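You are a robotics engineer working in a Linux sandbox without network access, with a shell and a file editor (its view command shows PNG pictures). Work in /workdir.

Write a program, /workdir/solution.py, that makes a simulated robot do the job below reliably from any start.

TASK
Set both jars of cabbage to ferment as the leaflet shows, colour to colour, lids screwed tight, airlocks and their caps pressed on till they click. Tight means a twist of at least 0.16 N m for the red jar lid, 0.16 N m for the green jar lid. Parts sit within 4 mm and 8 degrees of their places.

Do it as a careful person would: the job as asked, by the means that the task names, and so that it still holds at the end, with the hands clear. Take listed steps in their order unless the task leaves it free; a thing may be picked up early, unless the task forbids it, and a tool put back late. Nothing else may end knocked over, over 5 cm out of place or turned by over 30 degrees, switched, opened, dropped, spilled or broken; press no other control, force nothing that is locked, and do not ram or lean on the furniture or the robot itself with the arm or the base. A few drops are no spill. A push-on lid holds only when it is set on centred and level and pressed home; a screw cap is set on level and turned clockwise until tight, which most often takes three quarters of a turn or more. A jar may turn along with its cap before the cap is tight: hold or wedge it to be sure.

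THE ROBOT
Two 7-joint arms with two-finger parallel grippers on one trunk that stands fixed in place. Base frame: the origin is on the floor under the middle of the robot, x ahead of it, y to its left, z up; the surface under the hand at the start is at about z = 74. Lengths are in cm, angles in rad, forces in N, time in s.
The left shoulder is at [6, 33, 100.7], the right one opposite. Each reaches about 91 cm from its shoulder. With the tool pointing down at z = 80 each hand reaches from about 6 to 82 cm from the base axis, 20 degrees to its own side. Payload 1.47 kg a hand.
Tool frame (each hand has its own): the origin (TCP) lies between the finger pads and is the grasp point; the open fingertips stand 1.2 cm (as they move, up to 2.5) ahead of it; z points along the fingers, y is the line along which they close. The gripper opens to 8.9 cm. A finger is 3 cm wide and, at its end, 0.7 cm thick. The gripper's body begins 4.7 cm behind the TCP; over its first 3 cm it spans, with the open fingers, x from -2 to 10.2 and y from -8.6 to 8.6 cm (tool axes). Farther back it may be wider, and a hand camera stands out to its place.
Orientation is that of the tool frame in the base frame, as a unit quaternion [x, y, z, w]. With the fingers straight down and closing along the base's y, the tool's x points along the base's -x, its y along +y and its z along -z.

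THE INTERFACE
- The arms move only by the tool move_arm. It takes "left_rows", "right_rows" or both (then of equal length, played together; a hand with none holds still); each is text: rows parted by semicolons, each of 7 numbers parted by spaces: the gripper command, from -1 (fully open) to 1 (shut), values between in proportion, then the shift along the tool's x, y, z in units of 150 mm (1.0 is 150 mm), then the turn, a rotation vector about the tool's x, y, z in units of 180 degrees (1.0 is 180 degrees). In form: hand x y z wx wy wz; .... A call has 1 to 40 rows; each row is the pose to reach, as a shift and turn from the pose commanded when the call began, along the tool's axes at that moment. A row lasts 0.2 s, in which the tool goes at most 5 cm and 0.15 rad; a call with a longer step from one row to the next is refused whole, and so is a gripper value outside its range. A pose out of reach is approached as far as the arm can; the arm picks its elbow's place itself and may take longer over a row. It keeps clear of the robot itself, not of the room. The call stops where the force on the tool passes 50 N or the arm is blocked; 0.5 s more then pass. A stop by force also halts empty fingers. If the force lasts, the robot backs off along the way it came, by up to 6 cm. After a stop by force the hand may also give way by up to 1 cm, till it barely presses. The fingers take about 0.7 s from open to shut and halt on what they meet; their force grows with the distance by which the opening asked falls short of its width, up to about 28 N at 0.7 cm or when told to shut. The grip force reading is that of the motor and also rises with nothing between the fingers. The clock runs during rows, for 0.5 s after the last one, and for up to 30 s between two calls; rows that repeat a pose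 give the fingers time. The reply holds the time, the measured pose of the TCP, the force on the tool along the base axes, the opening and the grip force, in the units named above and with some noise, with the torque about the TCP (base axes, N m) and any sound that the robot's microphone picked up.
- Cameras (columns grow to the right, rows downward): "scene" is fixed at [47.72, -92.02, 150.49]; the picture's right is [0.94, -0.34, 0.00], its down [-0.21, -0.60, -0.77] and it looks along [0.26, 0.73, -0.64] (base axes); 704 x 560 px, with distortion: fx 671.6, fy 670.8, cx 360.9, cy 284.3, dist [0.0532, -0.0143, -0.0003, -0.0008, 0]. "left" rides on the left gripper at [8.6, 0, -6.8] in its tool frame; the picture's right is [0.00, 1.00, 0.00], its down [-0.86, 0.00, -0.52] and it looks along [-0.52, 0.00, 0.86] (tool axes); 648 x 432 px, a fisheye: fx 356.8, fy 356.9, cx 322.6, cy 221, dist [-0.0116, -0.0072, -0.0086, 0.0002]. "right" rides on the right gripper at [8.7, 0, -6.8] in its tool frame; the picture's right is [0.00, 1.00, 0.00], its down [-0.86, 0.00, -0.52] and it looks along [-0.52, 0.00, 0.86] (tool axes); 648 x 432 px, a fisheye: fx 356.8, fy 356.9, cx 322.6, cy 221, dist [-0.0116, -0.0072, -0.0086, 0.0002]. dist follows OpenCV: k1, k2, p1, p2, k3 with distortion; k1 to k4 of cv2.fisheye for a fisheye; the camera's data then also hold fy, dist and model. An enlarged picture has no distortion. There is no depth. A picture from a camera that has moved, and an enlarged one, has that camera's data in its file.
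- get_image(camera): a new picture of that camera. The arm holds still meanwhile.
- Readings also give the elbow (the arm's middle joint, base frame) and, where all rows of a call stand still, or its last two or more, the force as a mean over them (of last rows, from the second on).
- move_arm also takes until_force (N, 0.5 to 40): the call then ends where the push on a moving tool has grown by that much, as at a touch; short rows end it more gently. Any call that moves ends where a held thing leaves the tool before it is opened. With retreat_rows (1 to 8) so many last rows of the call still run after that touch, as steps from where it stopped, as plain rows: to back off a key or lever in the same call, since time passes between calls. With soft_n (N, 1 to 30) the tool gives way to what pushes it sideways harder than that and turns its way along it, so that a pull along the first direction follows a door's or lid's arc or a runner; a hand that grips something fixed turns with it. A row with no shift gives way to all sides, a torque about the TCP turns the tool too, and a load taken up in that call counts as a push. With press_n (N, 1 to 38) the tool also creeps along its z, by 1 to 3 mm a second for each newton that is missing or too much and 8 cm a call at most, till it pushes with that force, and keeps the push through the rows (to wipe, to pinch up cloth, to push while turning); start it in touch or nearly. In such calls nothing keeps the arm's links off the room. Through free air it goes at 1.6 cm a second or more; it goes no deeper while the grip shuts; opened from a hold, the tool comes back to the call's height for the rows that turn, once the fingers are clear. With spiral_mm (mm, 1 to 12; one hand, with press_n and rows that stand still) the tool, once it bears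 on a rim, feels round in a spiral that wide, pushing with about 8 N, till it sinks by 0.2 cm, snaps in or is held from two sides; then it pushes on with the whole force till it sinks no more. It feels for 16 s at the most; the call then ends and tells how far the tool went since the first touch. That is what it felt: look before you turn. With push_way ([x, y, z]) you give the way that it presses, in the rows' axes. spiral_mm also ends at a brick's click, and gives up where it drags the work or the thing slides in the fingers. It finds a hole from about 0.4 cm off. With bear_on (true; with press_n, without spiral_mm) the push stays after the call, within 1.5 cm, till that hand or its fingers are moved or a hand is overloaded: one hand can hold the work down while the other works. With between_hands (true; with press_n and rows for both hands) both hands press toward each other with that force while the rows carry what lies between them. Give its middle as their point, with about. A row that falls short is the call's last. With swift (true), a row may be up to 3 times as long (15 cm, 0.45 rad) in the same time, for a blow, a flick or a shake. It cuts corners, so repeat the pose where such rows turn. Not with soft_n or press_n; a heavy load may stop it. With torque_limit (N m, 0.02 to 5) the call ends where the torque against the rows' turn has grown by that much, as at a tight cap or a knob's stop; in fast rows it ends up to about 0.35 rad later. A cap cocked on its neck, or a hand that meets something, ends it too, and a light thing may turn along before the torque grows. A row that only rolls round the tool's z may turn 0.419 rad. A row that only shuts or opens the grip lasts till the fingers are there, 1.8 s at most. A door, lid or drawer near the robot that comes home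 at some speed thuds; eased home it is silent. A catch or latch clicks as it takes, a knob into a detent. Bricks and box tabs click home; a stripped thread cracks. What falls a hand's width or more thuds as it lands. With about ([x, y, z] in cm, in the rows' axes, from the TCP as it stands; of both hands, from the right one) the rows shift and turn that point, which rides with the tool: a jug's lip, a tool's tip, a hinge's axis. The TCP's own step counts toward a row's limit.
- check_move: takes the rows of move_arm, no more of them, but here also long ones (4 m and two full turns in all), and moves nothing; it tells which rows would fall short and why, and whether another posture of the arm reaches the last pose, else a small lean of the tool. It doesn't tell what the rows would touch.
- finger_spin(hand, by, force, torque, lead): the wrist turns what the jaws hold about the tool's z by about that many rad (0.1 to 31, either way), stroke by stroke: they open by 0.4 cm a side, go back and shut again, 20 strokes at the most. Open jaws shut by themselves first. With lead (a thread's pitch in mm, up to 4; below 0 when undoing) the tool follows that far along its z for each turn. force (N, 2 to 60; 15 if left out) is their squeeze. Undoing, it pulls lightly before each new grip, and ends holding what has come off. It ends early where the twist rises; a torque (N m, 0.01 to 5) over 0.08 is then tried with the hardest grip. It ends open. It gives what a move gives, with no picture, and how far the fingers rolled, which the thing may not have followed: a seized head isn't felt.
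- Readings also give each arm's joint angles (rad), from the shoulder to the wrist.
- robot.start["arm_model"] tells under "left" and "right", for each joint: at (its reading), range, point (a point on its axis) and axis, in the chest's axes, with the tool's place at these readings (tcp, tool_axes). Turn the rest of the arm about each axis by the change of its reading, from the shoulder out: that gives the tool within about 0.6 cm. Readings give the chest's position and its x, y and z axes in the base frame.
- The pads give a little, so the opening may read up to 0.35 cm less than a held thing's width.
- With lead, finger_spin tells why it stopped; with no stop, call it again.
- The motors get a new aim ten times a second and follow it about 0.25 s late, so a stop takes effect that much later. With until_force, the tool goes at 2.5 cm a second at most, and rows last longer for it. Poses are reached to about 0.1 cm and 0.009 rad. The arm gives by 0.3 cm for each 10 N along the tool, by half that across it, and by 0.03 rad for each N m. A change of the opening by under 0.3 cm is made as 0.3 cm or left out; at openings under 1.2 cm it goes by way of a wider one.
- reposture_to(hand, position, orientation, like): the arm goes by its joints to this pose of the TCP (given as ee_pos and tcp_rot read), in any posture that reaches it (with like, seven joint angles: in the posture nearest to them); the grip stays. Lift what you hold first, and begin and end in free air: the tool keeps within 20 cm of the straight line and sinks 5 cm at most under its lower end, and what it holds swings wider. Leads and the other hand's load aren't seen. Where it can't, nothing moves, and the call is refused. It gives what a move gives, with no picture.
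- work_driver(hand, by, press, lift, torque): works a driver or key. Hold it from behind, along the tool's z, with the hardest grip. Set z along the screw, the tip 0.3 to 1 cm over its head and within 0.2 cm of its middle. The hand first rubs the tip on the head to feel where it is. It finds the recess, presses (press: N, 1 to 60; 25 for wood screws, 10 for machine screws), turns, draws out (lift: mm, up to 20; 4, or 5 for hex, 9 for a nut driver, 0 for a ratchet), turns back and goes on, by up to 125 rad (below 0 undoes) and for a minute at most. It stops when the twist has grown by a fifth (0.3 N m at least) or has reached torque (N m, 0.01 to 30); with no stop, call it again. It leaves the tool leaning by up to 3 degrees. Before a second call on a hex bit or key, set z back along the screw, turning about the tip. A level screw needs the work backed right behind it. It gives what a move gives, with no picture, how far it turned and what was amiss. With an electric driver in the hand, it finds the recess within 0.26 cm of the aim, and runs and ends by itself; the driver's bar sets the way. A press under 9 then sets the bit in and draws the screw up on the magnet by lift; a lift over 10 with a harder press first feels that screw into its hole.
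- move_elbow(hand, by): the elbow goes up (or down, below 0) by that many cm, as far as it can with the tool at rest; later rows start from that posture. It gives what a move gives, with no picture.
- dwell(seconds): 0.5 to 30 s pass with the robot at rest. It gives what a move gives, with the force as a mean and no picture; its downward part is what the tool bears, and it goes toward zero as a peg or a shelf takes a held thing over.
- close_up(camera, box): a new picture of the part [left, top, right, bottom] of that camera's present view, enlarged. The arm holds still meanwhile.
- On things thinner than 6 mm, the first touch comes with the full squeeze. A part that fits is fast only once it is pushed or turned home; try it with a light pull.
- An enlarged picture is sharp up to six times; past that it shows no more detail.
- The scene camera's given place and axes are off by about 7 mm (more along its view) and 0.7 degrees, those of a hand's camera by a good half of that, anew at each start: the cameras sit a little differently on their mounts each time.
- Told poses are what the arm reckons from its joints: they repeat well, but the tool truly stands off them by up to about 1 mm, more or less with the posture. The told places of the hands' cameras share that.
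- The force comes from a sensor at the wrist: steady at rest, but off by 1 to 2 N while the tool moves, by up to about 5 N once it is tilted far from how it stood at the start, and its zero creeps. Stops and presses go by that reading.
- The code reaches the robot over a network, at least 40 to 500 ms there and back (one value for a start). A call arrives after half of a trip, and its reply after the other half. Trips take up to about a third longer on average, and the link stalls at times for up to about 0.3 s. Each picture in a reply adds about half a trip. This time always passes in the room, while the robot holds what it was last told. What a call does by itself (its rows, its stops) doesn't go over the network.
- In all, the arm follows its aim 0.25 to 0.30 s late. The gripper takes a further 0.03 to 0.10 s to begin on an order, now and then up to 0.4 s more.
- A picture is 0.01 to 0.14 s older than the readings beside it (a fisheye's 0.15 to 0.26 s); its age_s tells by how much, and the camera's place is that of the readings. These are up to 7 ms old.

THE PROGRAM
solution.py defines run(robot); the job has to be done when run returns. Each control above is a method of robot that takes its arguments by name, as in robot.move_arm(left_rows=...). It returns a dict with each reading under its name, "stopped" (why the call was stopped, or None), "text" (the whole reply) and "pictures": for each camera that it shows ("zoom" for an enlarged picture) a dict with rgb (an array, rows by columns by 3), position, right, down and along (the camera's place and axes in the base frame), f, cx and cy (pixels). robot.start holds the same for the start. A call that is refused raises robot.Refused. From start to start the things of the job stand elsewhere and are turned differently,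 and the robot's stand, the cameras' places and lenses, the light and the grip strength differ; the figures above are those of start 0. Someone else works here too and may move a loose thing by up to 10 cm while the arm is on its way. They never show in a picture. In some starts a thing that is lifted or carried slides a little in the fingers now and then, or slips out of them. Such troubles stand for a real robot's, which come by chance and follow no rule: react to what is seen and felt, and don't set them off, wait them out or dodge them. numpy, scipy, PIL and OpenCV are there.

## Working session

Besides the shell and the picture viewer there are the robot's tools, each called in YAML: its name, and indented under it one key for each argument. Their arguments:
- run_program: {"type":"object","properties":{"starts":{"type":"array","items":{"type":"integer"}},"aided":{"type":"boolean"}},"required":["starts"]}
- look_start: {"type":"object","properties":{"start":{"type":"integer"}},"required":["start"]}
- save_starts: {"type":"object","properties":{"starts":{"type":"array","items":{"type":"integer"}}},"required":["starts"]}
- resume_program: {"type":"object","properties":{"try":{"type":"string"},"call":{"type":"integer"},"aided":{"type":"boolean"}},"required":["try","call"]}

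Start 0 reads:
clock: 0.0
left_ee_pos: [37.66, 10.7, 107.42]
left_tcp_rot: [-0.001, 1.0, 0.0, 0.0]
left_contact_force: [0.0, 0.0, 0.0]
left_wrist_torque: [0.0, 0.0, 0.0]
left_width: 8.88
left_grip_force: 0.0
left_joint angles: [0.77, -0.311, -0.131, 2.047, -0.04, 1.405, -2.489]
left_elbow: [3.6, 36.3, 130.21]
right_ee_pos: [42.35, -28.99, 103.58]
right_tcp_rot: [-0.001, 1.0, 0.0, 0.0]
right_contact_force: [0.0, 0.0, 0.0]
right_wrist_torque: [0.0, 0.0, 0.0]
right_width: 8.88
right_grip_force: 0.0
right_joint angles: [1.115, -0.595, -0.785, 2.203, -0.414, 1.401, -2.644]
right_elbow: [3.5, -46.59, 126.97]
chest position: [0.0, 0.01, 100.69]
chest axes: [[1.0, 0.0004, 0.0], [-0.0004, 1.0, 0.0], [0.0, 0.0, 1.0]]
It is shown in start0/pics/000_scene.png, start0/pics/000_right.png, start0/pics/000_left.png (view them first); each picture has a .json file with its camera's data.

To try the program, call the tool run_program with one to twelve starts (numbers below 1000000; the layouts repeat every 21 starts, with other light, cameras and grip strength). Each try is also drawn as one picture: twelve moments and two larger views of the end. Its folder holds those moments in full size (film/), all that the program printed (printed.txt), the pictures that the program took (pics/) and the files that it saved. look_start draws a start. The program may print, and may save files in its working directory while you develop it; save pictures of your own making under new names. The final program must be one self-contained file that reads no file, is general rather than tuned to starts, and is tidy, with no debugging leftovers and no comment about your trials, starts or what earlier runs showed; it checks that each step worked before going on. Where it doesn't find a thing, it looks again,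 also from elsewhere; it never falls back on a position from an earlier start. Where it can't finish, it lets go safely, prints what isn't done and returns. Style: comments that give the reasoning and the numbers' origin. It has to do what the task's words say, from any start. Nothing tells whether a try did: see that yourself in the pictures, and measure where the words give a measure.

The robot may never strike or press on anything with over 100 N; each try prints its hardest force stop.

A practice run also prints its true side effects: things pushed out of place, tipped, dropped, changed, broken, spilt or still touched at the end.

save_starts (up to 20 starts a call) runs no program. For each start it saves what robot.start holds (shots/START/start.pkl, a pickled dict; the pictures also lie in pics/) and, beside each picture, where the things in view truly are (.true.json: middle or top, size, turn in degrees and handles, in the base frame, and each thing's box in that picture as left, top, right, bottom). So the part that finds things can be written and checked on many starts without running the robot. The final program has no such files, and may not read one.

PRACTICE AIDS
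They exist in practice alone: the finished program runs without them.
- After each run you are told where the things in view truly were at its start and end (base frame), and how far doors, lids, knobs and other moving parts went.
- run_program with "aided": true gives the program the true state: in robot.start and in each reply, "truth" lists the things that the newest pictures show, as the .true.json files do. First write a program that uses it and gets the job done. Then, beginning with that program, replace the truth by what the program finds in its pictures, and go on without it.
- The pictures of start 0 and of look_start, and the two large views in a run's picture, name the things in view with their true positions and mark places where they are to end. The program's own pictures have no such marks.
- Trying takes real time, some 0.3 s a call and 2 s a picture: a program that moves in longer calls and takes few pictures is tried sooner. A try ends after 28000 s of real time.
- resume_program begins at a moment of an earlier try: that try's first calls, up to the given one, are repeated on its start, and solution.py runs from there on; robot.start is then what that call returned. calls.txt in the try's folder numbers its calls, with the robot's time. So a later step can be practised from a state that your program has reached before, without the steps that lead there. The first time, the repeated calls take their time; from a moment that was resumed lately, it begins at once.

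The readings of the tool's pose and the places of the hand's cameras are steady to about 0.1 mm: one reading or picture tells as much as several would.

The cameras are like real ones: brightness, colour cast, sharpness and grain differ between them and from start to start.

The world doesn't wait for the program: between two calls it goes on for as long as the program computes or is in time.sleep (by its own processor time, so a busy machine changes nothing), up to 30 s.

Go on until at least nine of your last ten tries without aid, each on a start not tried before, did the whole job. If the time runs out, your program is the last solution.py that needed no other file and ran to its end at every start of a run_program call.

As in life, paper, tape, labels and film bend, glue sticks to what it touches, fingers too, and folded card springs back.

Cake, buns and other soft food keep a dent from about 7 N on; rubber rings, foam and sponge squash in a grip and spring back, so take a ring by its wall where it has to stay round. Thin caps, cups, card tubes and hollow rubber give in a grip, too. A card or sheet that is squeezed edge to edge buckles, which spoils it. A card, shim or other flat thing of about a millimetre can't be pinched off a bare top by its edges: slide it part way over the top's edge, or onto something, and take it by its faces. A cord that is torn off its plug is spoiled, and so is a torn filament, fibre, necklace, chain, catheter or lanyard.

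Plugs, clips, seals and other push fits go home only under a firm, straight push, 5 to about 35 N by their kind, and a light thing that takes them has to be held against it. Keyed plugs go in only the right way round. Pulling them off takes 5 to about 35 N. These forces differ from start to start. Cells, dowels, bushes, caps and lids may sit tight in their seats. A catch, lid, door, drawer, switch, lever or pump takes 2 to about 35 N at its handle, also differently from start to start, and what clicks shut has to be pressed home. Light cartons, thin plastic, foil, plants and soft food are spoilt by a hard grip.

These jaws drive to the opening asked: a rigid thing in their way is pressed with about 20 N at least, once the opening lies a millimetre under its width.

```bash
cd /workdir; ls -laR . | head -50; for f in start0/pics/*.json; do echo $f; cat $f; echo; done; nproc; python3 -c "import cv2, scipy, numpy; print(cv2.__version__, scipy.__version__, numpy.__version__)"
```

```text
.:
total 16
drwxr-xr-x  4 agent agent 4096 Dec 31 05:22 .
drwxr-xr-x 22 root  root  4096 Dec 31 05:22 ..
drwxr-xr-x  2 agent agent 4096 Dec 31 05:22 pics
drwxr-xr-x  3 agent agent 4096 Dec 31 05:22 start0

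./pics:
total 8
drwxr-xr-x 2 agent agent 4096 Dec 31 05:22 .
drwxr-xr-x 4 agent agent 4096 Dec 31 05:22 ..

./start0:
total 12
drwxr-xr-x 3 agent agent 4096 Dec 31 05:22 .
drwxr-xr-x 4 agent agent 4096 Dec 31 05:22 ..
drwxr-xr-x 2 agent agent 4096 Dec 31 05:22 pics

./start0/pics:
total 1392
drwxr-xr-x 2 agent agent   4096 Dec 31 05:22 .
drwxr-xr-x 3 agent agent   4096 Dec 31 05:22 ..
-rw-r--r-- 1 agent agent    270 Jan  1  1970 000_left.json
-rw-r--r-- 1 agent agent 419894 Jan  1  1970 000_left.png
-rw-r--r-- 1 agent agent    270 Jan  1  1970 000_right.json
-rw-r--r-- 1 agent agent 387829 Jan  1  1970 000_right.png
-rw-r--r-- 1 agent agent    277 Jan  1  1970 000_scene.json
-rw-r--r-- 1 agent agent 592417 Jan  1  1970 000_scene.png
start0/pics/000_left.json
{"position": [29.11, 10.7, 114.12], "right": [-0.0015, 1.0, 0.0015], "down": [0.8563, 0.0005, 0.5165], "along": [0.5165, 0.0021, -0.8563], "f": 356.8, "cx": 322.6, "cy": 221.0, "fy": 356.9, "dist": [-0.0116, -0.0072, -0.0086, 0.0002], "model": "fisheye", "age_s": 0.194}
start0/pics/000_right.json
{"position": [33.76, -29.1, 110.4], "right": [-0.0014, 1.0, 0.0008], "down": [0.8558, 0.0007, 0.5174], "along": [0.5174, 0.0013, -0.8558], "f": 356.8, "cx": 322.6, "cy": 221.0, "fy": 356.9, "dist": [-0.0116, -0.0072, -0.0086, 0.0002], "model": "fisheye", "age_s": 0.189}
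start0/pics/000_scene.json
{"position": [47.72, -92.02, 150.49], "right": [0.9415, -0.3371, 0.0], "down": [-0.2148, -0.5999, -0.7707], "along": [0.2598, 0.7256, -0.6372], "f": 671.6, "cx": 360.9, "cy": 284.3, "fy": 670.8, "dist": [0.0532, -0.0143, -0.0003, -0.0008, 0], "model": "radial", "age_s": 0.112}
2
4.12.0 1.16.1 2.3.5
```

View /workdir/start0/pics/000_scene.png

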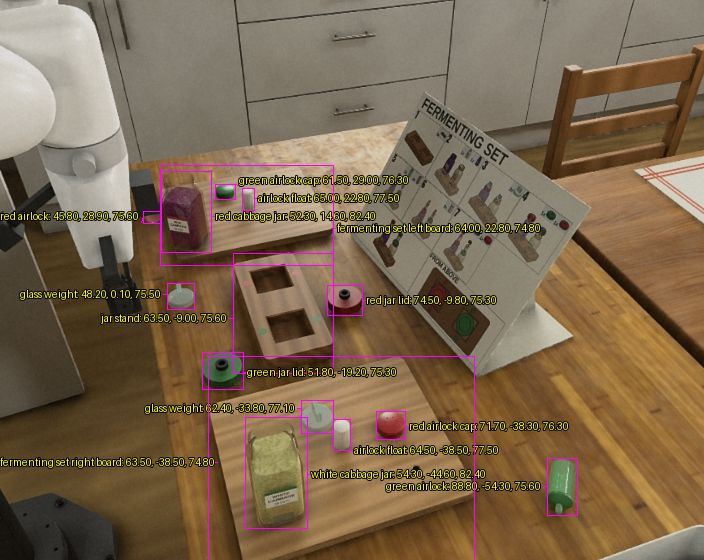

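View /workdir/start0/pics/000_right.png

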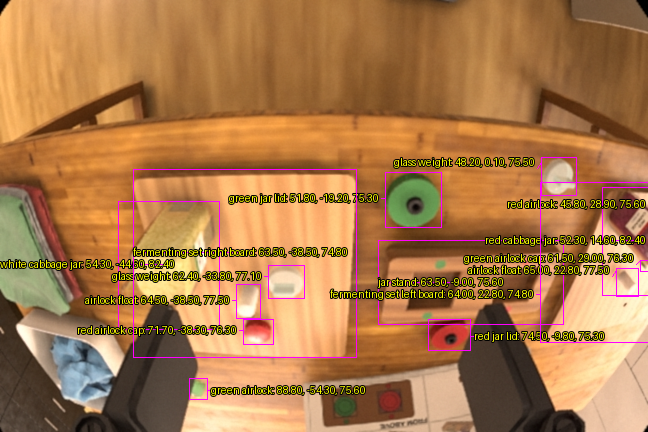

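View /workdir/start0/pics/000_left.png

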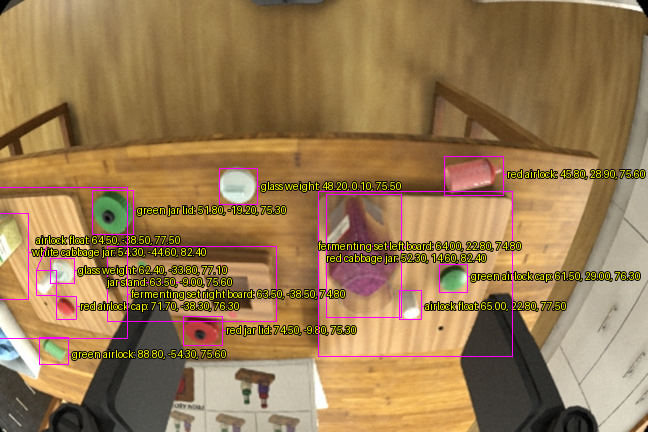

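save_starts:
  starts: [0,1,2,3,4,5,6,7,8,9,10,11,12,13,14,15,16,17,18,19]

```text
shots/0: start.pkl, pics/000_scene.true.json, pics/000_right.true.json, pics/000_left.true.json
shots/1: start.pkl, pics/000_scene.true.json, pics/000_right.true.json, pics/000_left.true.json
shots/2: start.pkl, pics/000_scene.true.json, pics/000_right.true.json, pics/000_left.true.json
shots/3: start.pkl, pics/000_scene.true.json, pics/000_right.true.json, pics/000_left.true.json
shots/4: start.pkl, pics/000_scene.true.json, pics/000_right.true.json, pics/000_left.true.json
shots/5: start.pkl, pics/000_scene.true.json, pics/000_right.true.json, pics/000_left.true.json
shots/6: start.pkl, pics/000_scene.true.json, pics/000_right.true.json, pics/000_left.true.json
shots/7: start.pkl, pics/000_scene.true.json, pics/000_right.true.json, pics/000_left.true.json
shots/8: start.pkl, pics/000_scene.true.json, pics/000_right.true.json, pics/000_left.true.json
shots/9: start.pkl, pics/000_scene.true.json, pics/000_right.true.json, pics/000_left.true.json
shots/10: start.pkl, pics/000_scene.true.json, pics/000_right.true.json, pics/000_left.true.json
shots/11: start.pkl, pics/000_scene.true.json, pics/000_right.true.json, pics/000_left.true.json
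shots/12: start.pkl, pics/000_scene.true.json, pics/000_right.true.json, pics/000_left.true.json
shots/13: start.pkl, pics/000_scene.true.json, pics/000_right.true.json, pics/000_left.true.json
shots/14: start.pkl, pics/000_scene.true.json, pics/000_right.true.json, pics/000_left.true.json
shots/15: start.pkl, pics/000_scene.true.json, pics/000_right.true.json, pics/000_left.true.json
shots/16: start.pkl, pics/000_scene.true.json, pics/000_right.true.json, pics/000_left.true.json
shots/17: start.pkl, pics/000_scene.true.json, pics/000_right.true.json, pics/000_left.true.json
shots/18: start.pkl, pics/000_scene.true.json, pics/000_right.true.json, pics/000_left.true.json
shots/19: start.pkl, pics/000_scene.true.json, pics/000_right.true.json, pics/000_left.true.json
```

```bash
cd /workdir; cat > solution.py <<'E'
import numpy as np
from PIL import Image
def run(robot):
    print({k:(v if k not in('pictures',) else None) for k,v in robot.start.items()})
    for i,b in enumerate([[350,85,600,380],[390,100,520,200],[460,150,590,260],[355,150,480,290],[400,230,530,370],[220,240,380,400],[230,390,420,540],[520,440,620,530]]):
        r=robot.close_up(camera="scene",box=b)
        Image.fromarray(r['pictures']['zoom']['rgb']).save(f'z{i}.png')
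        print(r['text'])
E
```

```text
(no output)
```

run_program:
  starts: [0]
  aided: true

```text
start 0: the program ran to its end; ended at 5 s after 8 calls; force stops 0; side effects: none; picture: runs/002_start0/film.png
truly, at the start (base frame, cm): jar stand middle [63.5, -9.0, 75.6], turned -90.0 degrees; red cabbage jar middle [52.3, 14.6, 82.4], turned -35.0 degrees; glass weight middle [48.2, 0.1, 75.5], turned 88.0 degrees; airlock float middle [65.0, 22.8, 77.5], turned -90.0 degrees; white cabbage jar middle [54.3, -44.6, 82.4], turned 178.0 degrees; glass weight middle [62.4, -33.8, 77.1], turned 91.0 degrees; airlock float middle [64.5, -38.5, 77.5], turned -90.0 degrees; red jar lid middle [74.5, -9.8, 75.3], turned -156.0 degrees; red airlock middle [45.8, 28.9, 75.6], turned 105.0 degrees; red airlock cap middle [71.7, -38.3, 76.3], turned -12.0 degrees; green jar lid middle [51.8, -19.2, 75.3], turned 50.0 degrees; green airlock middle [88.8, -54.3, 75.6], turned -128.0 degrees; green airlock cap middle [61.5, 29.0, 76.3], turned 1.0 degrees; fermenting set right board middle [63.5, -38.5, 74.8], turned -90.0 degrees; fermenting set left board middle [64.0, 22.8, 74.8], turned -90.0 degrees
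truly, at the end (base frame, cm): jar stand middle [63.5, -9.0, 75.6], turned -90.0 degrees; red cabbage jar middle [52.3, 14.6, 82.4], turned -35.0 degrees; glass weight middle [48.2, 0.1, 75.5], turned 88.0 degrees; airlock float middle [65.0, 22.8, 77.5], turned -90.0 degrees; white cabbage jar middle [54.3, -44.6, 82.4], turned 178.0 degrees; glass weight middle [62.4, -33.8, 77.1], turned 91.0 degrees; airlock float middle [64.5, -38.5, 77.5], turned -90.0 degrees; red jar lid middle [74.5, -9.8, 75.3], turned -156.0 degrees; red airlock middle [45.8, 28.9, 75.6], turned 105.0 degrees; red airlock cap middle [71.7, -38.3, 76.3], turned -12.0 degrees; green jar lid middle [51.8, -19.2, 75.3], turned 50.0 degrees; green airlock middle [88.8, -54.3, 75.6], turned -128.0 degrees; green airlock cap middle [61.5, 29.0, 76.3], turned 1.0 degrees; fermenting set right board middle [63.5, -38.5, 74.8], turned -90.0 degrees; fermenting set left board middle [64.0, 22.8, 74.8], turned -90.0 degrees
, {'name': 'green airlock', 'centre': [88.8, -54.3, 75.6], 'size': [3.2, 3.2, 7.1], 'yaw': -128.0, 'tilt': 90, 'foot_top_z': [74.0, 77.2]}, {'name': 'green airlock cap', 'centre': [61.5, 29.0, 76.3], 'size': [3.8, 3.8, 1.4], 'yaw': 1.0, 'tilt': 0, 'foot_top_z': [75.6, 77.0]}, {'name': 'fermenting set right board', 'centre': [63.5, -38.5, 74.8], 'size': [25.5, 30.0, 1.6], 'yaw': -90.0, 'tilt': 0, 'foot_top_z': [74.0, 75.6]}, {'name': 'fermenting set left board', 'centre': [64.0, 22.8, 74.8], 'size': [25.5, 30.0, 1.6], 'yaw': -90.0, 'tilt': 0, 'foot_top_z': [74.0, 75.6]}], 'pictures': None, 'arm_model': {'left': {'at': [0.76952, -0.31137, -0.1309, 2.04745, -0.04067, 1.40429, -2.48901], 'range': [[-3.05433, 3.05433], [-2.02458, 2.05949], [-3.05433, 3.05433], [-0.05236, 3.15905], [-3.05433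, 3.05433], [-1.65806, 3.10669], [-3.05433, 3.05433]], 'point': [[6.0, 33.0, 0.0], [6.0, 33.0, 0.0], [-0.45, 39.24, 27.89], [3.59, 36.29, 29.49], [31.66, 15.27, 31.4], [31.66, 15.27, 31.4], [37.69, 10.67, 21.7]], 'axis': [[0.0, 0.0, -1.0], [0.6957, 0.7183, 0.0], [0.22, -0.2131, -0.9519], [0.6006, 0.7986, -0.04], [-0.784, 0.598, 0.1669], [0.6065, 0.7951, 0.0001], [0.0009, -0.0007, 1.0]], 'slides': [False, False, False, False, False, False, False], 'tcp': [37.68, 10.68, 6.72], 'tool_axes': [[-1.0, -0.001, 0.0009], [-0.001, 1.0, 0.0007], [-0.0009, 0.0007, -1.0]]}, 'right': {'at': [1.11544, -0.59586, -0.7847, 2.20313, -0.41417, 1.40098, -2.64348], 'range': [[-3.05433, 3.05433], [-2.02458, 2.05949], [-3.05433, 3.05433], [-0.05236, 3.15905], [-3.05433, 3.05433], [-1.65806, 3.10669], [-3.05433, 3.05433]], 'point': [[6.0, -33.0, 0.0], [6.0, -33.0, 0.0], [-1.23, -47.77, 24.25], [3.45, -46.64, 26.33], [35.64, -32.65, 27.55], [35.64, -32.65, 27.55], [42.32, -29.02, 17.85]], 'axis': [[0.0, 0.0, 1.0], [-0.8981, 0.4398, 0.0], [-0.2468, -0.5041, 0.8276], [-0.3784, 0.8364, 0.3966], [0.8655, 0.4716, -0.1687], [-0.4785, 0.8781, -0.0002], [0.0003, 0.0, -1.0]], 'slides': [False, False, False, False, False, False, False], 'tcp': [42.32, -29.02, 2.87], 'tool_axes': [[-1.0, -0.0008, -0.0003], [-0.0008, 1.0, 0.0], [0.0003, 0.0, -1.0]]}}}
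1.91 times; it has an f, cx and cy of its own
5.43 times; it has an f, cx and cy of its own
5.13 times; it has an f, cx and cy of its own
4.03 times; it has an f, cx and cy of its own
4.02 times; it has an f, cx and cy of its own
3.52 times; it has an f, cx and cy of its own
3.72 times; it has an f, cx and cy of its own
6.30 times; it has an f, cx and cy of its own
```

```bash
cd /workdir; ls -R runs/002_start0 shots/0; cat runs/002_start0/printed.txt | head -c 6000; echo; cat shots/0/pics/000_scene.true.json
```

```text
runs/002_start0:
calls.txt
film
film.png
pics
printed.txt
solution.py
z0.png
z1.png
z2.png
z3.png
z4.png
z5.png
z6.png
z7.png

runs/002_start0/film:
00_0s.png
01_0s.png
02_0s.png
03_5s.png
04_5s.png
05_5s.png
06_5s.png
07_5s.png
08_5s.png
09_5s.png
10_5s.png
11_5s.png

runs/002_start0/pics:
000_left.json
000_left.png
000_right.json
000_right.png
000_scene.json
000_scene.png
001_zoom.json
001_zoom.png
002_zoom.json
002_zoom.png
003_zoom.json
003_zoom.png
004_zoom.json
004_zoom.png
005_zoom.json
005_zoom.png
006_zoom.json
006_zoom.png
007_zoom.json
007_zoom.png
008_zoom.json
008_zoom.png

shots/0:
pics
start.pkl

shots/0/pics:
000_left.json
000_left.png
000_left.true.json
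000_right.json
000_right.png
000_right.true.json
000_scene.json
000_scene.png
000_scene.true.json
{'stopped': None, 'text': 'clock: 0.0\nleft_ee_pos: [37.66, 10.7, 107.42]\nleft_tcp_rot: [-0.001, 1.0, 0.0, 0.0]\nleft_contact_force: [0.0, 0.0, 0.0]\nleft_wrist_torque: [0.0, 0.0, 0.0]\nleft_width: 8.88\nleft_grip_force: 0.0\nleft_joint angles: [0.77, -0.311, -0.131, 2.047, -0.04, 1.405, -2.489]\nleft_elbow: [3.6, 36.3, 130.21]\nright_ee_pos: [42.35, -28.99, 103.58]\nright_tcp_rot: [-0.001, 1.0, 0.0, 0.0]\nright_contact_force: [0.0, 0.0, 0.0]\nright_wrist_torque: [0.0, 0.0, 0.0]\nright_width: 8.88\nright_grip_force: 0.0\nright_joint angles: [1.115, -0.595, -0.785, 2.203, -0.414, 1.401, -2.644]\nright_elbow: [3.5, -46.59, 126.97]\nchest position: [0.0, 0.01, 100.69]\nchest axes: [[1.0, 0.0004, 0.0], [-0.0004, 1.0, 0.0], [0.0, 0.0, 1.0]]', 'clock': 0.0, 'left_ee_pos': [37.66, 10.7, 107.42], 'left_tcp_rot': [-0.001, 1.0, 0.0, 0.0], 'left_contact_force': [0.0, 0.0, 0.0], 'left_wrist_torque': [0.0, 0.0, 0.0], 'left_width': 8.88, 'left_grip_force': 0.0, 'left_joint angles': [0.77, -0.311, -0.131, 2.047, -0.04, 1.405, -2.489], 'left_elbow': [3.6, 36.3, 130.21], 'right_ee_pos': [42.35, -28.99, 103.58], 'right_tcp_rot': [-0.001, 1.0, 0.0, 0.0], 'right_contact_force': [0.0, 0.0, 0.0], 'right_wrist_torque': [0.0, 0.0, 0.0], 'right_width': 8.88, 'right_grip_force': 0.0, 'right_joint angles': [1.115, -0.595, -0.785, 2.203, -0.414, 1.401, -2.644], 'right_elbow': [3.5, -46.59, 126.97], 'chest position': [0.0, 0.01, 100.69], 'chest axes': [[1.0, 0.0004, 0.0], [-0.0004, 1.0, 0.0], [0.0, 0.0, 1.0]], 'truth': [{'name': 'jar stand', 'centre': [63.5, -9.0, 75.6], 'size': [25.0, 11.0, 3.2], 'yaw': -90.0, 'tilt': 0, 'foot_top_z': [74.0, 77.2]}, {'name': 'red cabbage jar', 'centre': [52.3, 14.6, 82.4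], 'size': [6.0, 6.0, 13.7], 'yaw': -35.0, 'tilt': 0, 'foot_top_z': [75.6, 89.3]}, {'name': 'glass weight', 'centre': [48.2, 0.1, 75.5], 'size': [4.4, 4.4, 3.1], 'yaw': 88.0, 'tilt': 0, 'foot_top_z': [74.0, 77.1]}, {'name': 'airlock float', 'centre': [65.0, 22.8, 77.5], 'size': [2.2, 2.2, 3.9], 'yaw': -90.0, 'tilt': 0, 'foot_top_z': [75.6, 79.5]}, {'name': 'white cabbage jar', 'centre': [54.3, -44.6, 82.4], 'size': [6.0, 6.0, 13.7], 'yaw': 178.0, 'tilt': 0, 'foot_top_z': [75.6, 89.3]}, {'name': 'glass weight', 'centre': [62.4, -33.8, 77.1], 'size': [4.4, 4.4, 3.1], 'yaw': 91.0, 'tilt': 0, 'foot_top_z': [75.6, 78.7]}, {'name': 'airlock float', 'centre': [64.5, -38.5, 77.5], 'size': [2.2, 2.2, 3.9], 'yaw': -90.0, 'tilt': 0, 'foot_top_z': [75.6, 79.5]}, {'name': 'red jar lid', 'centre': [74.5, -9.8, 75.3], 'size': [6.0, 6.0, 2.6], 'yaw': -156.0, 'tilt': 0, 'foot_top_z': [74.0, 76.6]}, {'name': 'red airlock', 'centre': [45.8, 28.9, 75.6], 'size': [3.2, 3.2, 7.1], 'yaw': 105.0, 'tilt': 90, 'foot_top_z': [74.0, 77.2]}, {'name': 'red airlock cap', 'centre': [71.7, -38.3, 76.3], 'size': [3.8, 3.8, 1.4], 'yaw': -12.0, 'tilt': 0, 'foot_top_z': [75.6, 77.0]}, {'name': 'green jar lid', 'centre': [51.8, -19.2, 75.3], 'size': [6.0, 6.0, 2.6], 'yaw': 50.0, 'tilt': 0, 'foot_top_z': [74.0, 76.6]}, {'name': 'green airlock', 'centre': [88.8, -54.3, 75.6], 'size': [3.2, 3.2, 7.1], 'yaw': -128.0, 'tilt': 90, 'foot_top_z': [74.0, 77.2]}, {'name': 'green airlock cap', 'centre': [61.5, 29.0, 76.3], 'size': [3.8, 3.8, 1.4], 'yaw': 1.0, 'tilt': 0, 'foot_top_z': [75.6, 77.0]}, {'name': 'fermenting set right board', 'centre': [63.5, -38.5, 74.8], 'size': [25.5, 30.0, 1.6], 'yaw': -90.0, 'tilt': 0, 'foot_top_z': [74.0, 75.6]}, {'name': 'fermenting set left board', 'centre': [64.0, 22.8, 74.8], 'size':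 [25.5, 30.0, 1.6], 'yaw': -90.0, 'tilt': 0, 'foot_top_z': [74.0, 75.6]}], 'pictures': None, 'arm_model': {'left': {'at': [0.76952, -0.31137, -0.1309, 2.04745, -0.04067, 1.40429, -2.48901], 'range': [[-3.05433, 3.05433], [-2.02458, 2.05949], [-3.05433, 3.05433], [-0.05236, 3.15905], [-3.05433, 3.05433], [-1.65806, 3.10669], [-3.05433, 3.05433]], 'point': [[6.0, 33.0, 0.0], [6.0, 33.0, 0.0], [-0.45, 39.24, 27.89], [3.59, 36.29, 29.49], [31.66, 15.27, 31.4], [31.66, 15.27, 31.4], [37.69, 10.67, 21.7]], 'axis': [[0.0, 0.0, -1.0], [0.6957, 0.7183, 0.0], [0.22, -0.2131, -0.9519], [0.6006, 0.7986, -0.04], [-0.784, 0.598, 0.1669], [0.6065, 0.7951, 0.0001], [0.0009, -0.0007, 1.0]], 'slides': [False, False, False, False, False, False, False], 'tcp': [37.68, 10.68, 6.72], 'tool_axes': [[-1.0, -0.001, 0.0009], [-0.001, 1.0, 0.0007], [-0.0009, 0.0007, -1.0]]}, 'right': {'at': [1.11544, -0.59586, -0.7847, 2.20313, -0.41417, 1.40098, -2.64348], 'range': [[-3.05433, 3.05433], [-2.02458, 2.05949], [-3.05433, 3.05433], [-0.05236, 3.15905], [-3.05433, 3.05433], [-1.65806, 3.10669], [-3.05433, 3.05433]], 'point': [[6.0, -33.0, 0.0], [6.0, -33.0, 0.0], [-1.23, -47.77, 24.25], [3.45, -46.64, 26.33], [35.64, -32.65, 27.55], [35.64, -32.65, 27.55], [42.32, -29.02, 17.85]], 'axis': [[0.0, 0.0, 1.0], [-0.8981, 0.4398, 0.0], [-0.2468, -0.5041, 0.8276], [-0.3784, 0.8364, 0.3966], [0.8655, 0.4716, -0.1687], [-0.4785, 0.8781, -0.0002], [0.0003, 0.0, -1.0]], 'slides': [False, False, False, False, False, False, False], 'tcp': [42.32, -29.02, 2.87], 'tool_axes': [[-1.0, -0.0008, -0.0003], [-0.0008, 1.0, 0.0], [0.0003, 0.0, -1.0]]}}}
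1.91 times; it has an f, cx and cy of its own
5.43 times; it has an f, cx and cy of its own
5.13 times; it has an f, cx and cy of its own
4.03 times; it has an f, cx and cy of its own
4.02 times; it has an f, cx and cy of its own
3.52 times; it has an f, cx and cy of its own
3.72 times; it has an f, cx and cy of its own
6.30 times; it has an f, cx and cy of its own

{"time_s": 0.0, "things": [{"name": "jar stand", "centre": [63.5, -9.0, 75.6], "size": [25.0, 11.0, 3.2], "yaw": -90.0, "tilt": 0, "foot_top_z": [74.0, 77.2], "box": [233, 253, 333, 373]}, {"name": "red cabbage jar", "centre": [52.3, 14.6, 82.4], "size": [6.0, 6.0, 13.7], "yaw": -35.0, "tilt": 0, "foot_top_z": [75.6, 89.3], "box": [161, 171, 211, 252]}, {"name": "glass weight", "centre": [48.2, 0.1, 75.5], "size": [4.4, 4.4, 3.1], "yaw": 88.0, "tilt": 0, "foot_top_z": [74.0, 77.1], "box": [167, 283, 194, 309]}, {"name": "airlock float", "centre": [65.0, 22.8, 77.5], "size": [2.2, 2.2, 3.9], "yaw": -90.0, "tilt": 0, "foot_top_z": [75.6, 79.5], "box": [242, 188, 254, 210]}, {"name": "white cabbage jar", "centre": [54.3, -44.6, 82.4], "size": [6.0, 6.0, 13.7], "yaw": 178.0, "tilt": 0, "foot_top_z": [75.6, 89.3], "box": [245, 417, 307, 528]}, {"name": "glass weight", "centre": [62.4, -33.8, 77.1], "size": [4.4, 4.4, 3.1], "yaw": 91.0, "tilt": 0, "foot_top_z": [75.6, 78.7], "box": [301, 400, 333, 433]}, {"name": "airlock float", "centre": [64.5, -38.5, 77.5], "size": [2.2, 2.2, 3.9], "yaw": -90.0, "tilt": 0, "foot_top_z": [75.6, 79.5], "box": [333, 419, 350, 450]}, {"name": "red jar lid", "centre": [74.5, -9.8, 75.3], "size": [6.0, 6.0, 2.6], "yaw": -156.0, "tilt": 0, "foot_top_z": [74.0, 76.6], "box": [327, 285, 362, 315]}, {"name": "red airlock", "centre": [45.8, 28.9, 75.6], "size": [3.2, 3.2, 7.1], "yaw": 105.0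, "tilt": 90, "foot_top_z": [74.0, 77.2], "box": [143, 211, 161, 223]}, {"name": "red airlock cap", "centre": [71.7, -38.3, 76.3], "size": [3.8, 3.8, 1.4], "yaw": -12.0, "tilt": 0, "foot_top_z": [75.6, 77.0], "box": [376, 411, 405, 439]}, {"name": "green jar lid", "centre": [51.8, -19.2, 75.3], "size": [6.0, 6.0, 2.6], "yaw": 50.0, "tilt": 0, "foot_top_z": [74.0, 76.6], "box": [202, 352, 243, 389]}, {"name": "green airlock", "centre": [88.8, -54.3, 75.6], "size": [3.2, 3.2, 7.1], "yaw": -128.0, "tilt": 90, "foot_top_z": [74.0, 77.2], "box": [547, 458, 577, 515]}, {"name": "green airlock cap", "centre": [61.5, 29.0, 76.3], "size": [3.8, 3.8, 1.4], "yaw": 1.0, "tilt": 0, "foot_top_z": [75.6, 77.0], "box": [215, 184, 235, 199]}, {"name": "fermenting set right board", "centre": [63.5, -38.5, 74.8], "size": [25.5, 30.0, 1.6], "yaw": -90.0, "tilt": 0, "foot_top_z": [74.0, 75.6], "box": [208, 356, 474, 571]}, {"name": "fermenting set left board", "centre": [64.0, 22.8, 74.8], "size": [25.5, 30.0, 1.6], "yaw": -90.0, "tilt": 0, "foot_top_z": [74.0, 75.6], "box": [160, 165, 333, 265]}]}
```

View /workdir/runs/002_start0/z0.png

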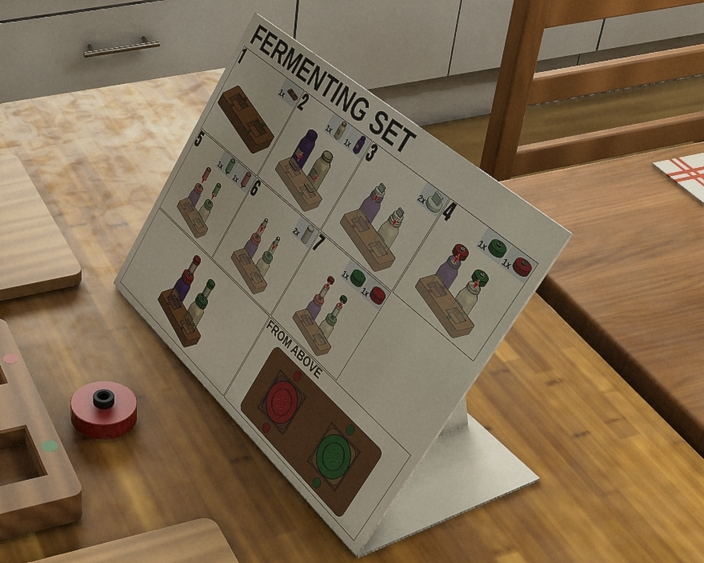

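View /workdir/runs/002_start0/z1.png

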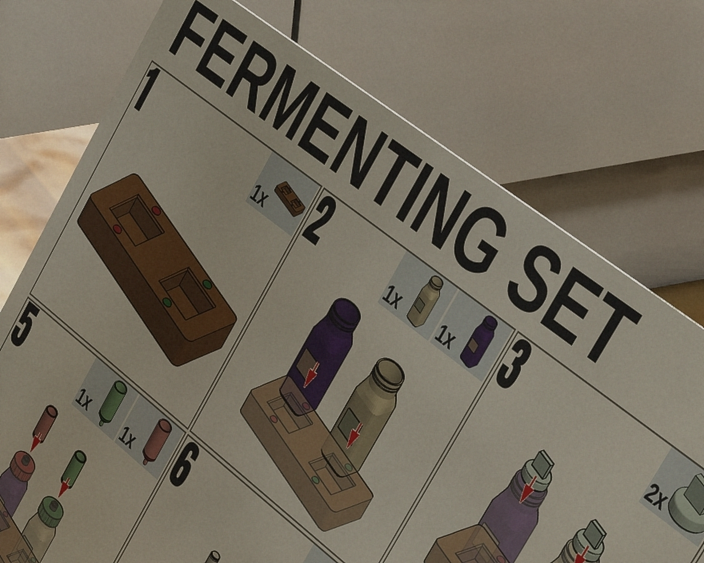

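View /workdir/runs/002_start0/z5.png

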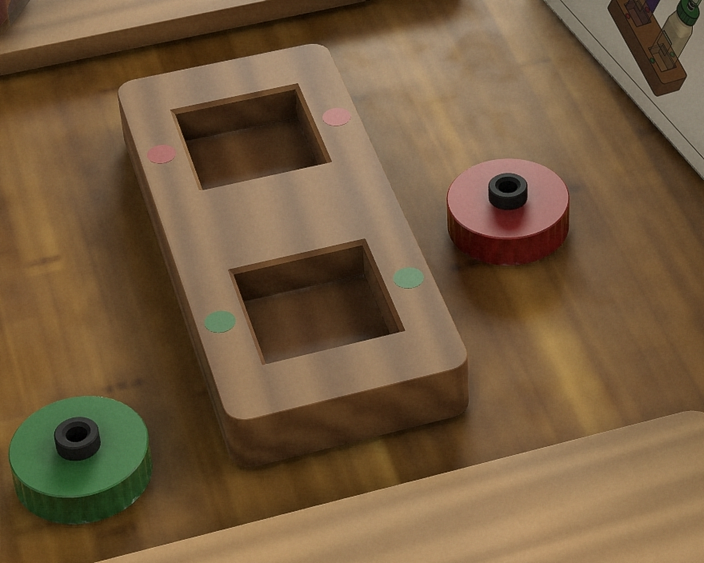

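View /workdir/runs/002_start0/z6.png

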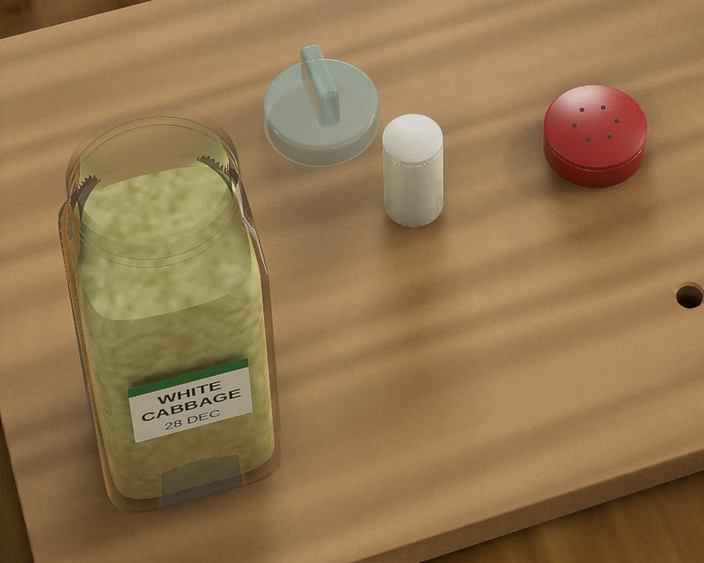

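```bash
cd /workdir; cat > /tmp/m.py <<'E'
import json,glob,pickle
import numpy as np
for s in range(20):
    T={}
    for c in ['scene','left','right']:
        for t in json.load(open(f'shots/{s}/pics/000_{c}.true.json'))['things']:
            T[(t['name'],tuple(t['centre']))]=t
    st=pickle.load(open(f'shots/{s}/start.pkl','rb'))
    print('---',s,st['left_ee_pos'],st['right_ee_pos'],st['chest position'],st['chest axes'][0],st['pictures']['scene']['position'], st['pictures']['scene']['along'])
    if s<4:
      for k in sorted(T):
        t=T[k]; print('  ',t['name'],t['centre'],t['size'],t['yaw'],t['tilt'],t['foot_top_z'],{a:b for a,b in t.items() if a not in ('name','centre','size','yaw','tilt','foot_top_z','box')})
E
python3 /tmp/m.py
python3 - <<'E'
from PIL import Image
ims=[Image.open(f'/workdir/runs/002_start0/z{i}.png') for i in (2,3,4,7)]
o=Image.new('RGB',(1408,1126))
for i,m in enumerate(ims): o.paste(m,((i%2)*704,(i//2)*563))
o.save('/tmp/a.png')
import pickle
for k in range(0,20,6):
    o=Image.new('RGB',(704*3,1120))
    for i in range(6):
        if k+i<20:
            st=pickle.load(open(f'/workdir/shots/{k+i}/start.pkl','rb'))
            o.paste(Image.fromarray(st['pictures']['scene']['rgb']),((i%3)*704,(i//3)*560))
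    o.save(f'/tmp/s{k}.png')
E
```

```text
--- 0 [37.66, 10.7, 107.42] [42.35, -28.99, 103.58] [0.0, 0.01, 100.69] [1.0, 0.0004, 0.0] [ 47.72 -92.02 150.49] [ 0.2598  0.7256 -0.6372]
   airlock float [64.5, -38.5, 77.5] [2.2, 2.2, 3.9] -90.0 0 [75.6, 79.5] {}
   airlock float [65.0, 22.8, 77.5] [2.2, 2.2, 3.9] -90.0 0 [75.6, 79.5] {}
   fermenting set left board [64.0, 22.8, 74.8] [25.5, 30.0, 1.6] -90.0 0 [74.0, 75.6] {}
   fermenting set right board [63.5, -38.5, 74.8] [25.5, 30.0, 1.6] -90.0 0 [74.0, 75.6] {}
   glass weight [48.2, 0.1, 75.5] [4.4, 4.4, 3.1] 88.0 0 [74.0, 77.1] {}
   glass weight [62.4, -33.8, 77.1] [4.4, 4.4, 3.1] 91.0 0 [75.6, 78.7] {}
   green airlock [88.8, -54.3, 75.6] [3.2, 3.2, 7.1] -128.0 90 [74.0, 77.2] {}
   green airlock cap [61.5, 29.0, 76.3] [3.8, 3.8, 1.4] 1.0 0 [75.6, 77.0] {}
   green jar lid [51.8, -19.2, 75.3] [6.0, 6.0, 2.6] 50.0 0 [74.0, 76.6] {}
   jar stand [63.5, -9.0, 75.6] [25.0, 11.0, 3.2] -90.0 0 [74.0, 77.2] {}
   red airlock [45.8, 28.9, 75.6] [3.2, 3.2, 7.1] 105.0 90 [74.0, 77.2] {}
   red airlock cap [71.7, -38.3, 76.3] [3.8, 3.8, 1.4] -12.0 0 [75.6, 77.0] {}
   red cabbage jar [52.3, 14.6, 82.4] [6.0, 6.0, 13.7] -35.0 0 [75.6, 89.3] {}
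   red jar lid [74.5, -9.8, 75.3] [6.0, 6.0, 2.6] -156.0 0 [74.0, 76.6] {}
   white cabbage jar [54.3, -44.6, 82.4] [6.0, 6.0, 13.7] 178.0 0 [75.6, 89.3] {}
--- 1 [43.49, 15.79, 99.38] [41.2, -21.14, 106.3] [0.0, 0.01, 100.69] [1.0, 0.0004, 0.0] [   7.57 -106.05  221.28] [ 0.3002  0.5527 -0.7774]
   airlock float [64.5, -33.5, 77.5] [2.2, 2.2, 3.9] -90.0 0 [75.6, 79.5] {}
   airlock float [64.5, 25.5, 77.5] [2.2, 2.2, 3.9] -90.0 0 [75.6, 79.5] {}
   fermenting set left board [63.5, 25.5, 74.8] [25.5, 30.0, 1.6] -90.0 0 [74.0, 75.6] {}
   fermenting set right board [63.5, -33.5, 74.8] [25.5, 30.0, 1.6] -90.0 0 [74.0, 75.6] {}
   glass weight [53.4, -14.1, 75.5] [4.4, 4.4, 3.1] -9.0 0 [74.0, 77.1] {}
   glass weight [78.5, 40.5, 75.5] [4.4, 4.4, 3.1] 64.0 0 [74.0, 77.1] {}
   green airlock [73.9, -10.0, 75.6] [3.2, 3.2, 7.1] -75.0 90 [74.0, 77.2] {}
   green airlock cap [62.1, 40.9, 74.7] [3.8, 3.8, 1.4] -178.0 0 [74.0, 75.4] {}
   green jar lid [74.6, 17.6, 76.9] [6.0, 6.0, 2.6] -4.0 0 [75.6, 78.2] {}
   jar stand [64.2, -2.8, 75.6] [25.0, 11.0, 3.2] -89.0 0 [74.0, 77.2] {}
   red airlock [47.6, 4.9, 75.6] [3.2, 3.2, 7.1] 129.0 90 [74.0, 77.2] {}
   red airlock cap [67.2, -28.3, 76.3] [3.8, 3.8, 1.4] -60.0 0 [75.6, 77.0] {}
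   red cabbage jar [49.2, 27.7, 82.4] [6.0, 6.0, 13.7] -114.0 0 [75.6, 89.3] {}
   red jar lid [66.3, -50.5, 75.3] [6.0, 6.0, 2.6] 110.0 0 [74.0, 76.6] {}
   white cabbage jar [49.9, -4.1, 80.8] [6.0, 6.0, 13.7] 104.0 0 [74.0, 87.7] {}
--- 2 [44.23, 13.58, 105.67] [42.98, -23.82, 107.16] [-0.01, 0.01, 100.72] [1.0, 0.0004, 0.0] [ 45.3  -88.54 141.16] [ 0.1673  0.7932 -0.5855]
   airlock float [64.1, 24.9, 77.5] [2.2, 2.2, 3.9] -88.0 0 [75.6, 79.5] {}
   airlock float [64.5, -33.5, 77.5] [2.2, 2.2, 3.9] -90.0 0 [75.6, 79.5] {}
   fermenting set left board [63.1, 24.9, 74.8] [25.5, 30.0, 1.6] -88.0 0 [74.0, 75.6] {}
   fermenting set right board [63.5, -33.5, 74.8] [25.5, 30.0, 1.6] -90.0 0 [74.0, 75.6] {}
   glass weight [77.1, -1.0, 75.5] [4.4, 4.4, 3.1] 176.0 0 [74.0, 77.1] {}
   glass weight [80.7, -46.0, 76.3] [4.4, 4.4, 3.1] -46.0 26 [73.5, 79.0] {}
   green airlock [46.4, -39.1, 75.6] [3.2, 3.2, 7.1] 95.0 90 [74.0, 77.2] {}
   green airlock cap [69.0, 42.0, 74.7] [3.8, 3.8, 1.4] -142.0 0 [74.0, 75.4] {}
   green jar lid [75.3, 28.8, 76.9] [6.0, 6.0, 2.6] -107.0 0 [75.6, 78.2] {}
   jar stand [62.1, -3.9, 75.6] [25.0, 11.0, 3.2] -93.0 0 [74.0, 77.2] {}
   red airlock [74.3, 7.1, 75.6] [3.2, 3.2, 7.1] 177.0 90 [74.0, 77.2] {}
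   red airlock cap [56.0, -42.4, 76.3] [3.8, 3.8, 1.4] 165.0 0 [75.6, 77.0] {}
   red cabbage jar [49.2, 30.6, 82.4] [6.0, 6.0, 13.7] 146.0 0 [75.6, 89.3] {}
   red jar lid [46.9, 0.5, 75.3] [6.0, 6.0, 2.6] 156.0 0 [74.0, 76.6] {}
   white cabbage jar [50.4, -14.5, 80.8] [6.0, 6.0, 13.7] -15.0 0 [74.0, 87.7] {}
--- 3 [37.16, 12.33, 107.01] [61.58, -24.07, 98.74] [0.01, -0.01, 100.69] [1.0, 0.0004, 0.0] [ 41.77  76.89 153.27] [ 0.2165 -0.6955 -0.6852]
   airlock float [67.4, -29.7, 77.5] [2.2, 2.2, 3.9] -99.0 0 [75.6, 79.5] {}
   airlock float [69.5, 30.5, 77.5] [2.2, 2.2, 3.9] -90.0 0 [75.6, 79.5] {}
   fermenting set leaflet [96.6, -2.0, 87.3] [42.0, 19.3, 26.5] -91.0 0 [74.0, 100.5] {}
   fermenting set right board [66.5, -29.5, 74.8] [25.5, 30.0, 1.6] -99.0 0 [74.0, 75.6] {}
   glass weight [57.3, -6.0, 75.5] [4.4, 4.4, 3.1] 108.0 0 [74.0, 77.1] {}
   glass weight [74.8, 22.4, 77.1] [4.4, 4.4, 3.1] -56.0 0 [75.6, 78.7] {}
   green airlock [80.3, -3.4, 75.6] [3.2, 3.2, 7.1] -105.0 90 [74.0, 77.2] {}
   green airlock cap [55.0, 34.3, 76.3] [3.8, 3.8, 1.4] 29.0 0 [75.6, 77.0] {}
   green jar lid [70.2, 39.7, 76.9] [6.0, 6.0, 2.6] 85.0 0 [75.6, 78.2] {}
   jar stand [68.5, 1.0, 75.6] [25.0, 11.0, 3.2] -90.0 0 [74.0, 77.2] {}
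   red airlock [53.2, 7.9, 75.6] [3.2, 3.2, 7.1] 149.0 90 [74.0, 77.2] {}
   red airlock cap [49.7, -32.6, 75.7] [3.8, 3.8, 1.4] 69.0 37 [73.7, 77.7] {}
   red cabbage jar [94.3, 33.2, 77.0] [6.0, 6.0, 13.7] -80.0 90 [74.0, 80.0] {}
   red jar lid [64.9, -17.5, 76.9] [6.0, 6.0, 2.6] 71.0 0 [75.6, 78.2] {}
   white cabbage jar [79.9, 6.8, 80.8] [6.0, 6.0, 13.7] 103.0 0 [74.0, 87.7] {}
--- 4 [44.75, 11.78, 102.12] [40.25, -22.83, 108.11] [0.01, 0.02, 100.71] [1.0, 0.0004, 0.0] [ 15.13 -89.68 131.82] [ 0.5489  0.6818 -0.4836]
--- 5 [37.93, 9.82, 107.65] [55.74, -34.13, 100.41] [-0.0, 0.01, 100.72] [1.0, 0.0, 0.0] [  37.02 -101.46  128.63] [ 0.2848  0.8173 -0.5009]
--- 6 [41.84, 19.75, 107.21] [44.6, -12.22, 101.36] [0.01, -0.01, 100.71] [1.0, 0.0, 0.0] [ 21.99  81.16 141.37] [ 0.348  -0.7282 -0.5904]
--- 7 [42.82, 17.43, 106.11] [46.06, -65.56, 102.17] [-0.01, 0.0, 100.7] [1.0, 0.0004, 0.0] [ 31.12  63.93 163.08] [ 0.3255 -0.5521 -0.7676]
--- 8 [40.84, 21.84, 109.42] [43.22, -16.53, 100.96] [-0.0, 0.02, 100.71] [1.0, 0.0004, 0.0] [ 37.07  74.96 147.98] [ 0.1601 -0.7366 -0.6572]
--- 9 [44.91, 11.33, 103.36] [48.82, -28.77, 99.74] [-0.0, -0.0, 100.71] [1.0, 0.0004, 0.0] [ 45.14  71.09 141.58] [ 0.1667 -0.7443 -0.6467]
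--- 10 [42.3, 18.69, 100.7] [42.74, -17.8, 101.68] [-0.01, -0.02, 100.72] [1.0, 0.0004, 0.0] [ 23.31 -68.72 144.62] [ 0.443   0.6164 -0.651 ]
--- 11 [37.49, 11.33, 107.89] [38.23, -26.16, 106.17] [-0.01, -0.01, 100.71] [1.0, 0.0004, 0.0] [ 34.23  58.78 175.99] [ 0.2507 -0.4681 -0.8474]
--- 12 [42.92, 17.33, 103.55] [42.38, -18.54, 102.26] [-0.0, 0.0, 100.71] [1.0, 0.0004, 0.0] [ 35.76  68.11 143.26] [ 0.3053 -0.7308 -0.6106]
--- 13 [58.2, 8.65, 104.45] [25.55, -67.97, 107.53] [0.01, -0.01, 100.7] [1.0, 0.0004, 0.0] [ 23.27 -91.32 160.92] [ 0.3357  0.6206 -0.7086]
--- 14 [55.15, 30.86, 99.3] [43.98, -14.47, 101.5] [-0.02, -0.0, 100.69] [1.0, 0.0004, 0.0] [ 39.04 -76.57 141.54] [ 0.2943  0.7438 -0.6001]
--- 15 [45.92, 5.59, 98.87] [35.84, -29.26, 109.15] [-0.0, 0.01, 100.7] [1.0, 0.0004, 0.0] [ 36.59 -71.3  171.05] [ 0.3175  0.4665 -0.8256]
--- 16 [43.62, 15.17, 101.77] [37.09, -12.61, 108.13] [0.0, -0.0, 100.69] [1.0, 0.0004, 0.0] [ 14.75 -74.76 157.58] [ 0.4568  0.5642 -0.6878]
--- 17 [47.34, 25.67, 102.41] [43.45, -15.83, 99.77] [0.02, -0.0, 100.7] [1.0, 0.0004, 0.0] [ 37.22 -54.57 169.9 ] [ 0.2328  0.4716 -0.8505]
--- 18 [43.87, 14.72, 106.38] [40.8, -21.87, 103.82] [-0.0, 0.0, 100.68] [1.0, 0.0004, 0.0] [ 35.19 -75.49 150.57] [ 0.4097  0.5914 -0.6945]
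--- 19 [43.08, 25.23, 109.31] [37.06, -12.76, 109.3] [-0.01, -0.01, 100.7] [1.0, 0.0004, 0.0] [ 15.86 -94.42 171.38] [ 0.2792  0.7059 -0.651 ]
```

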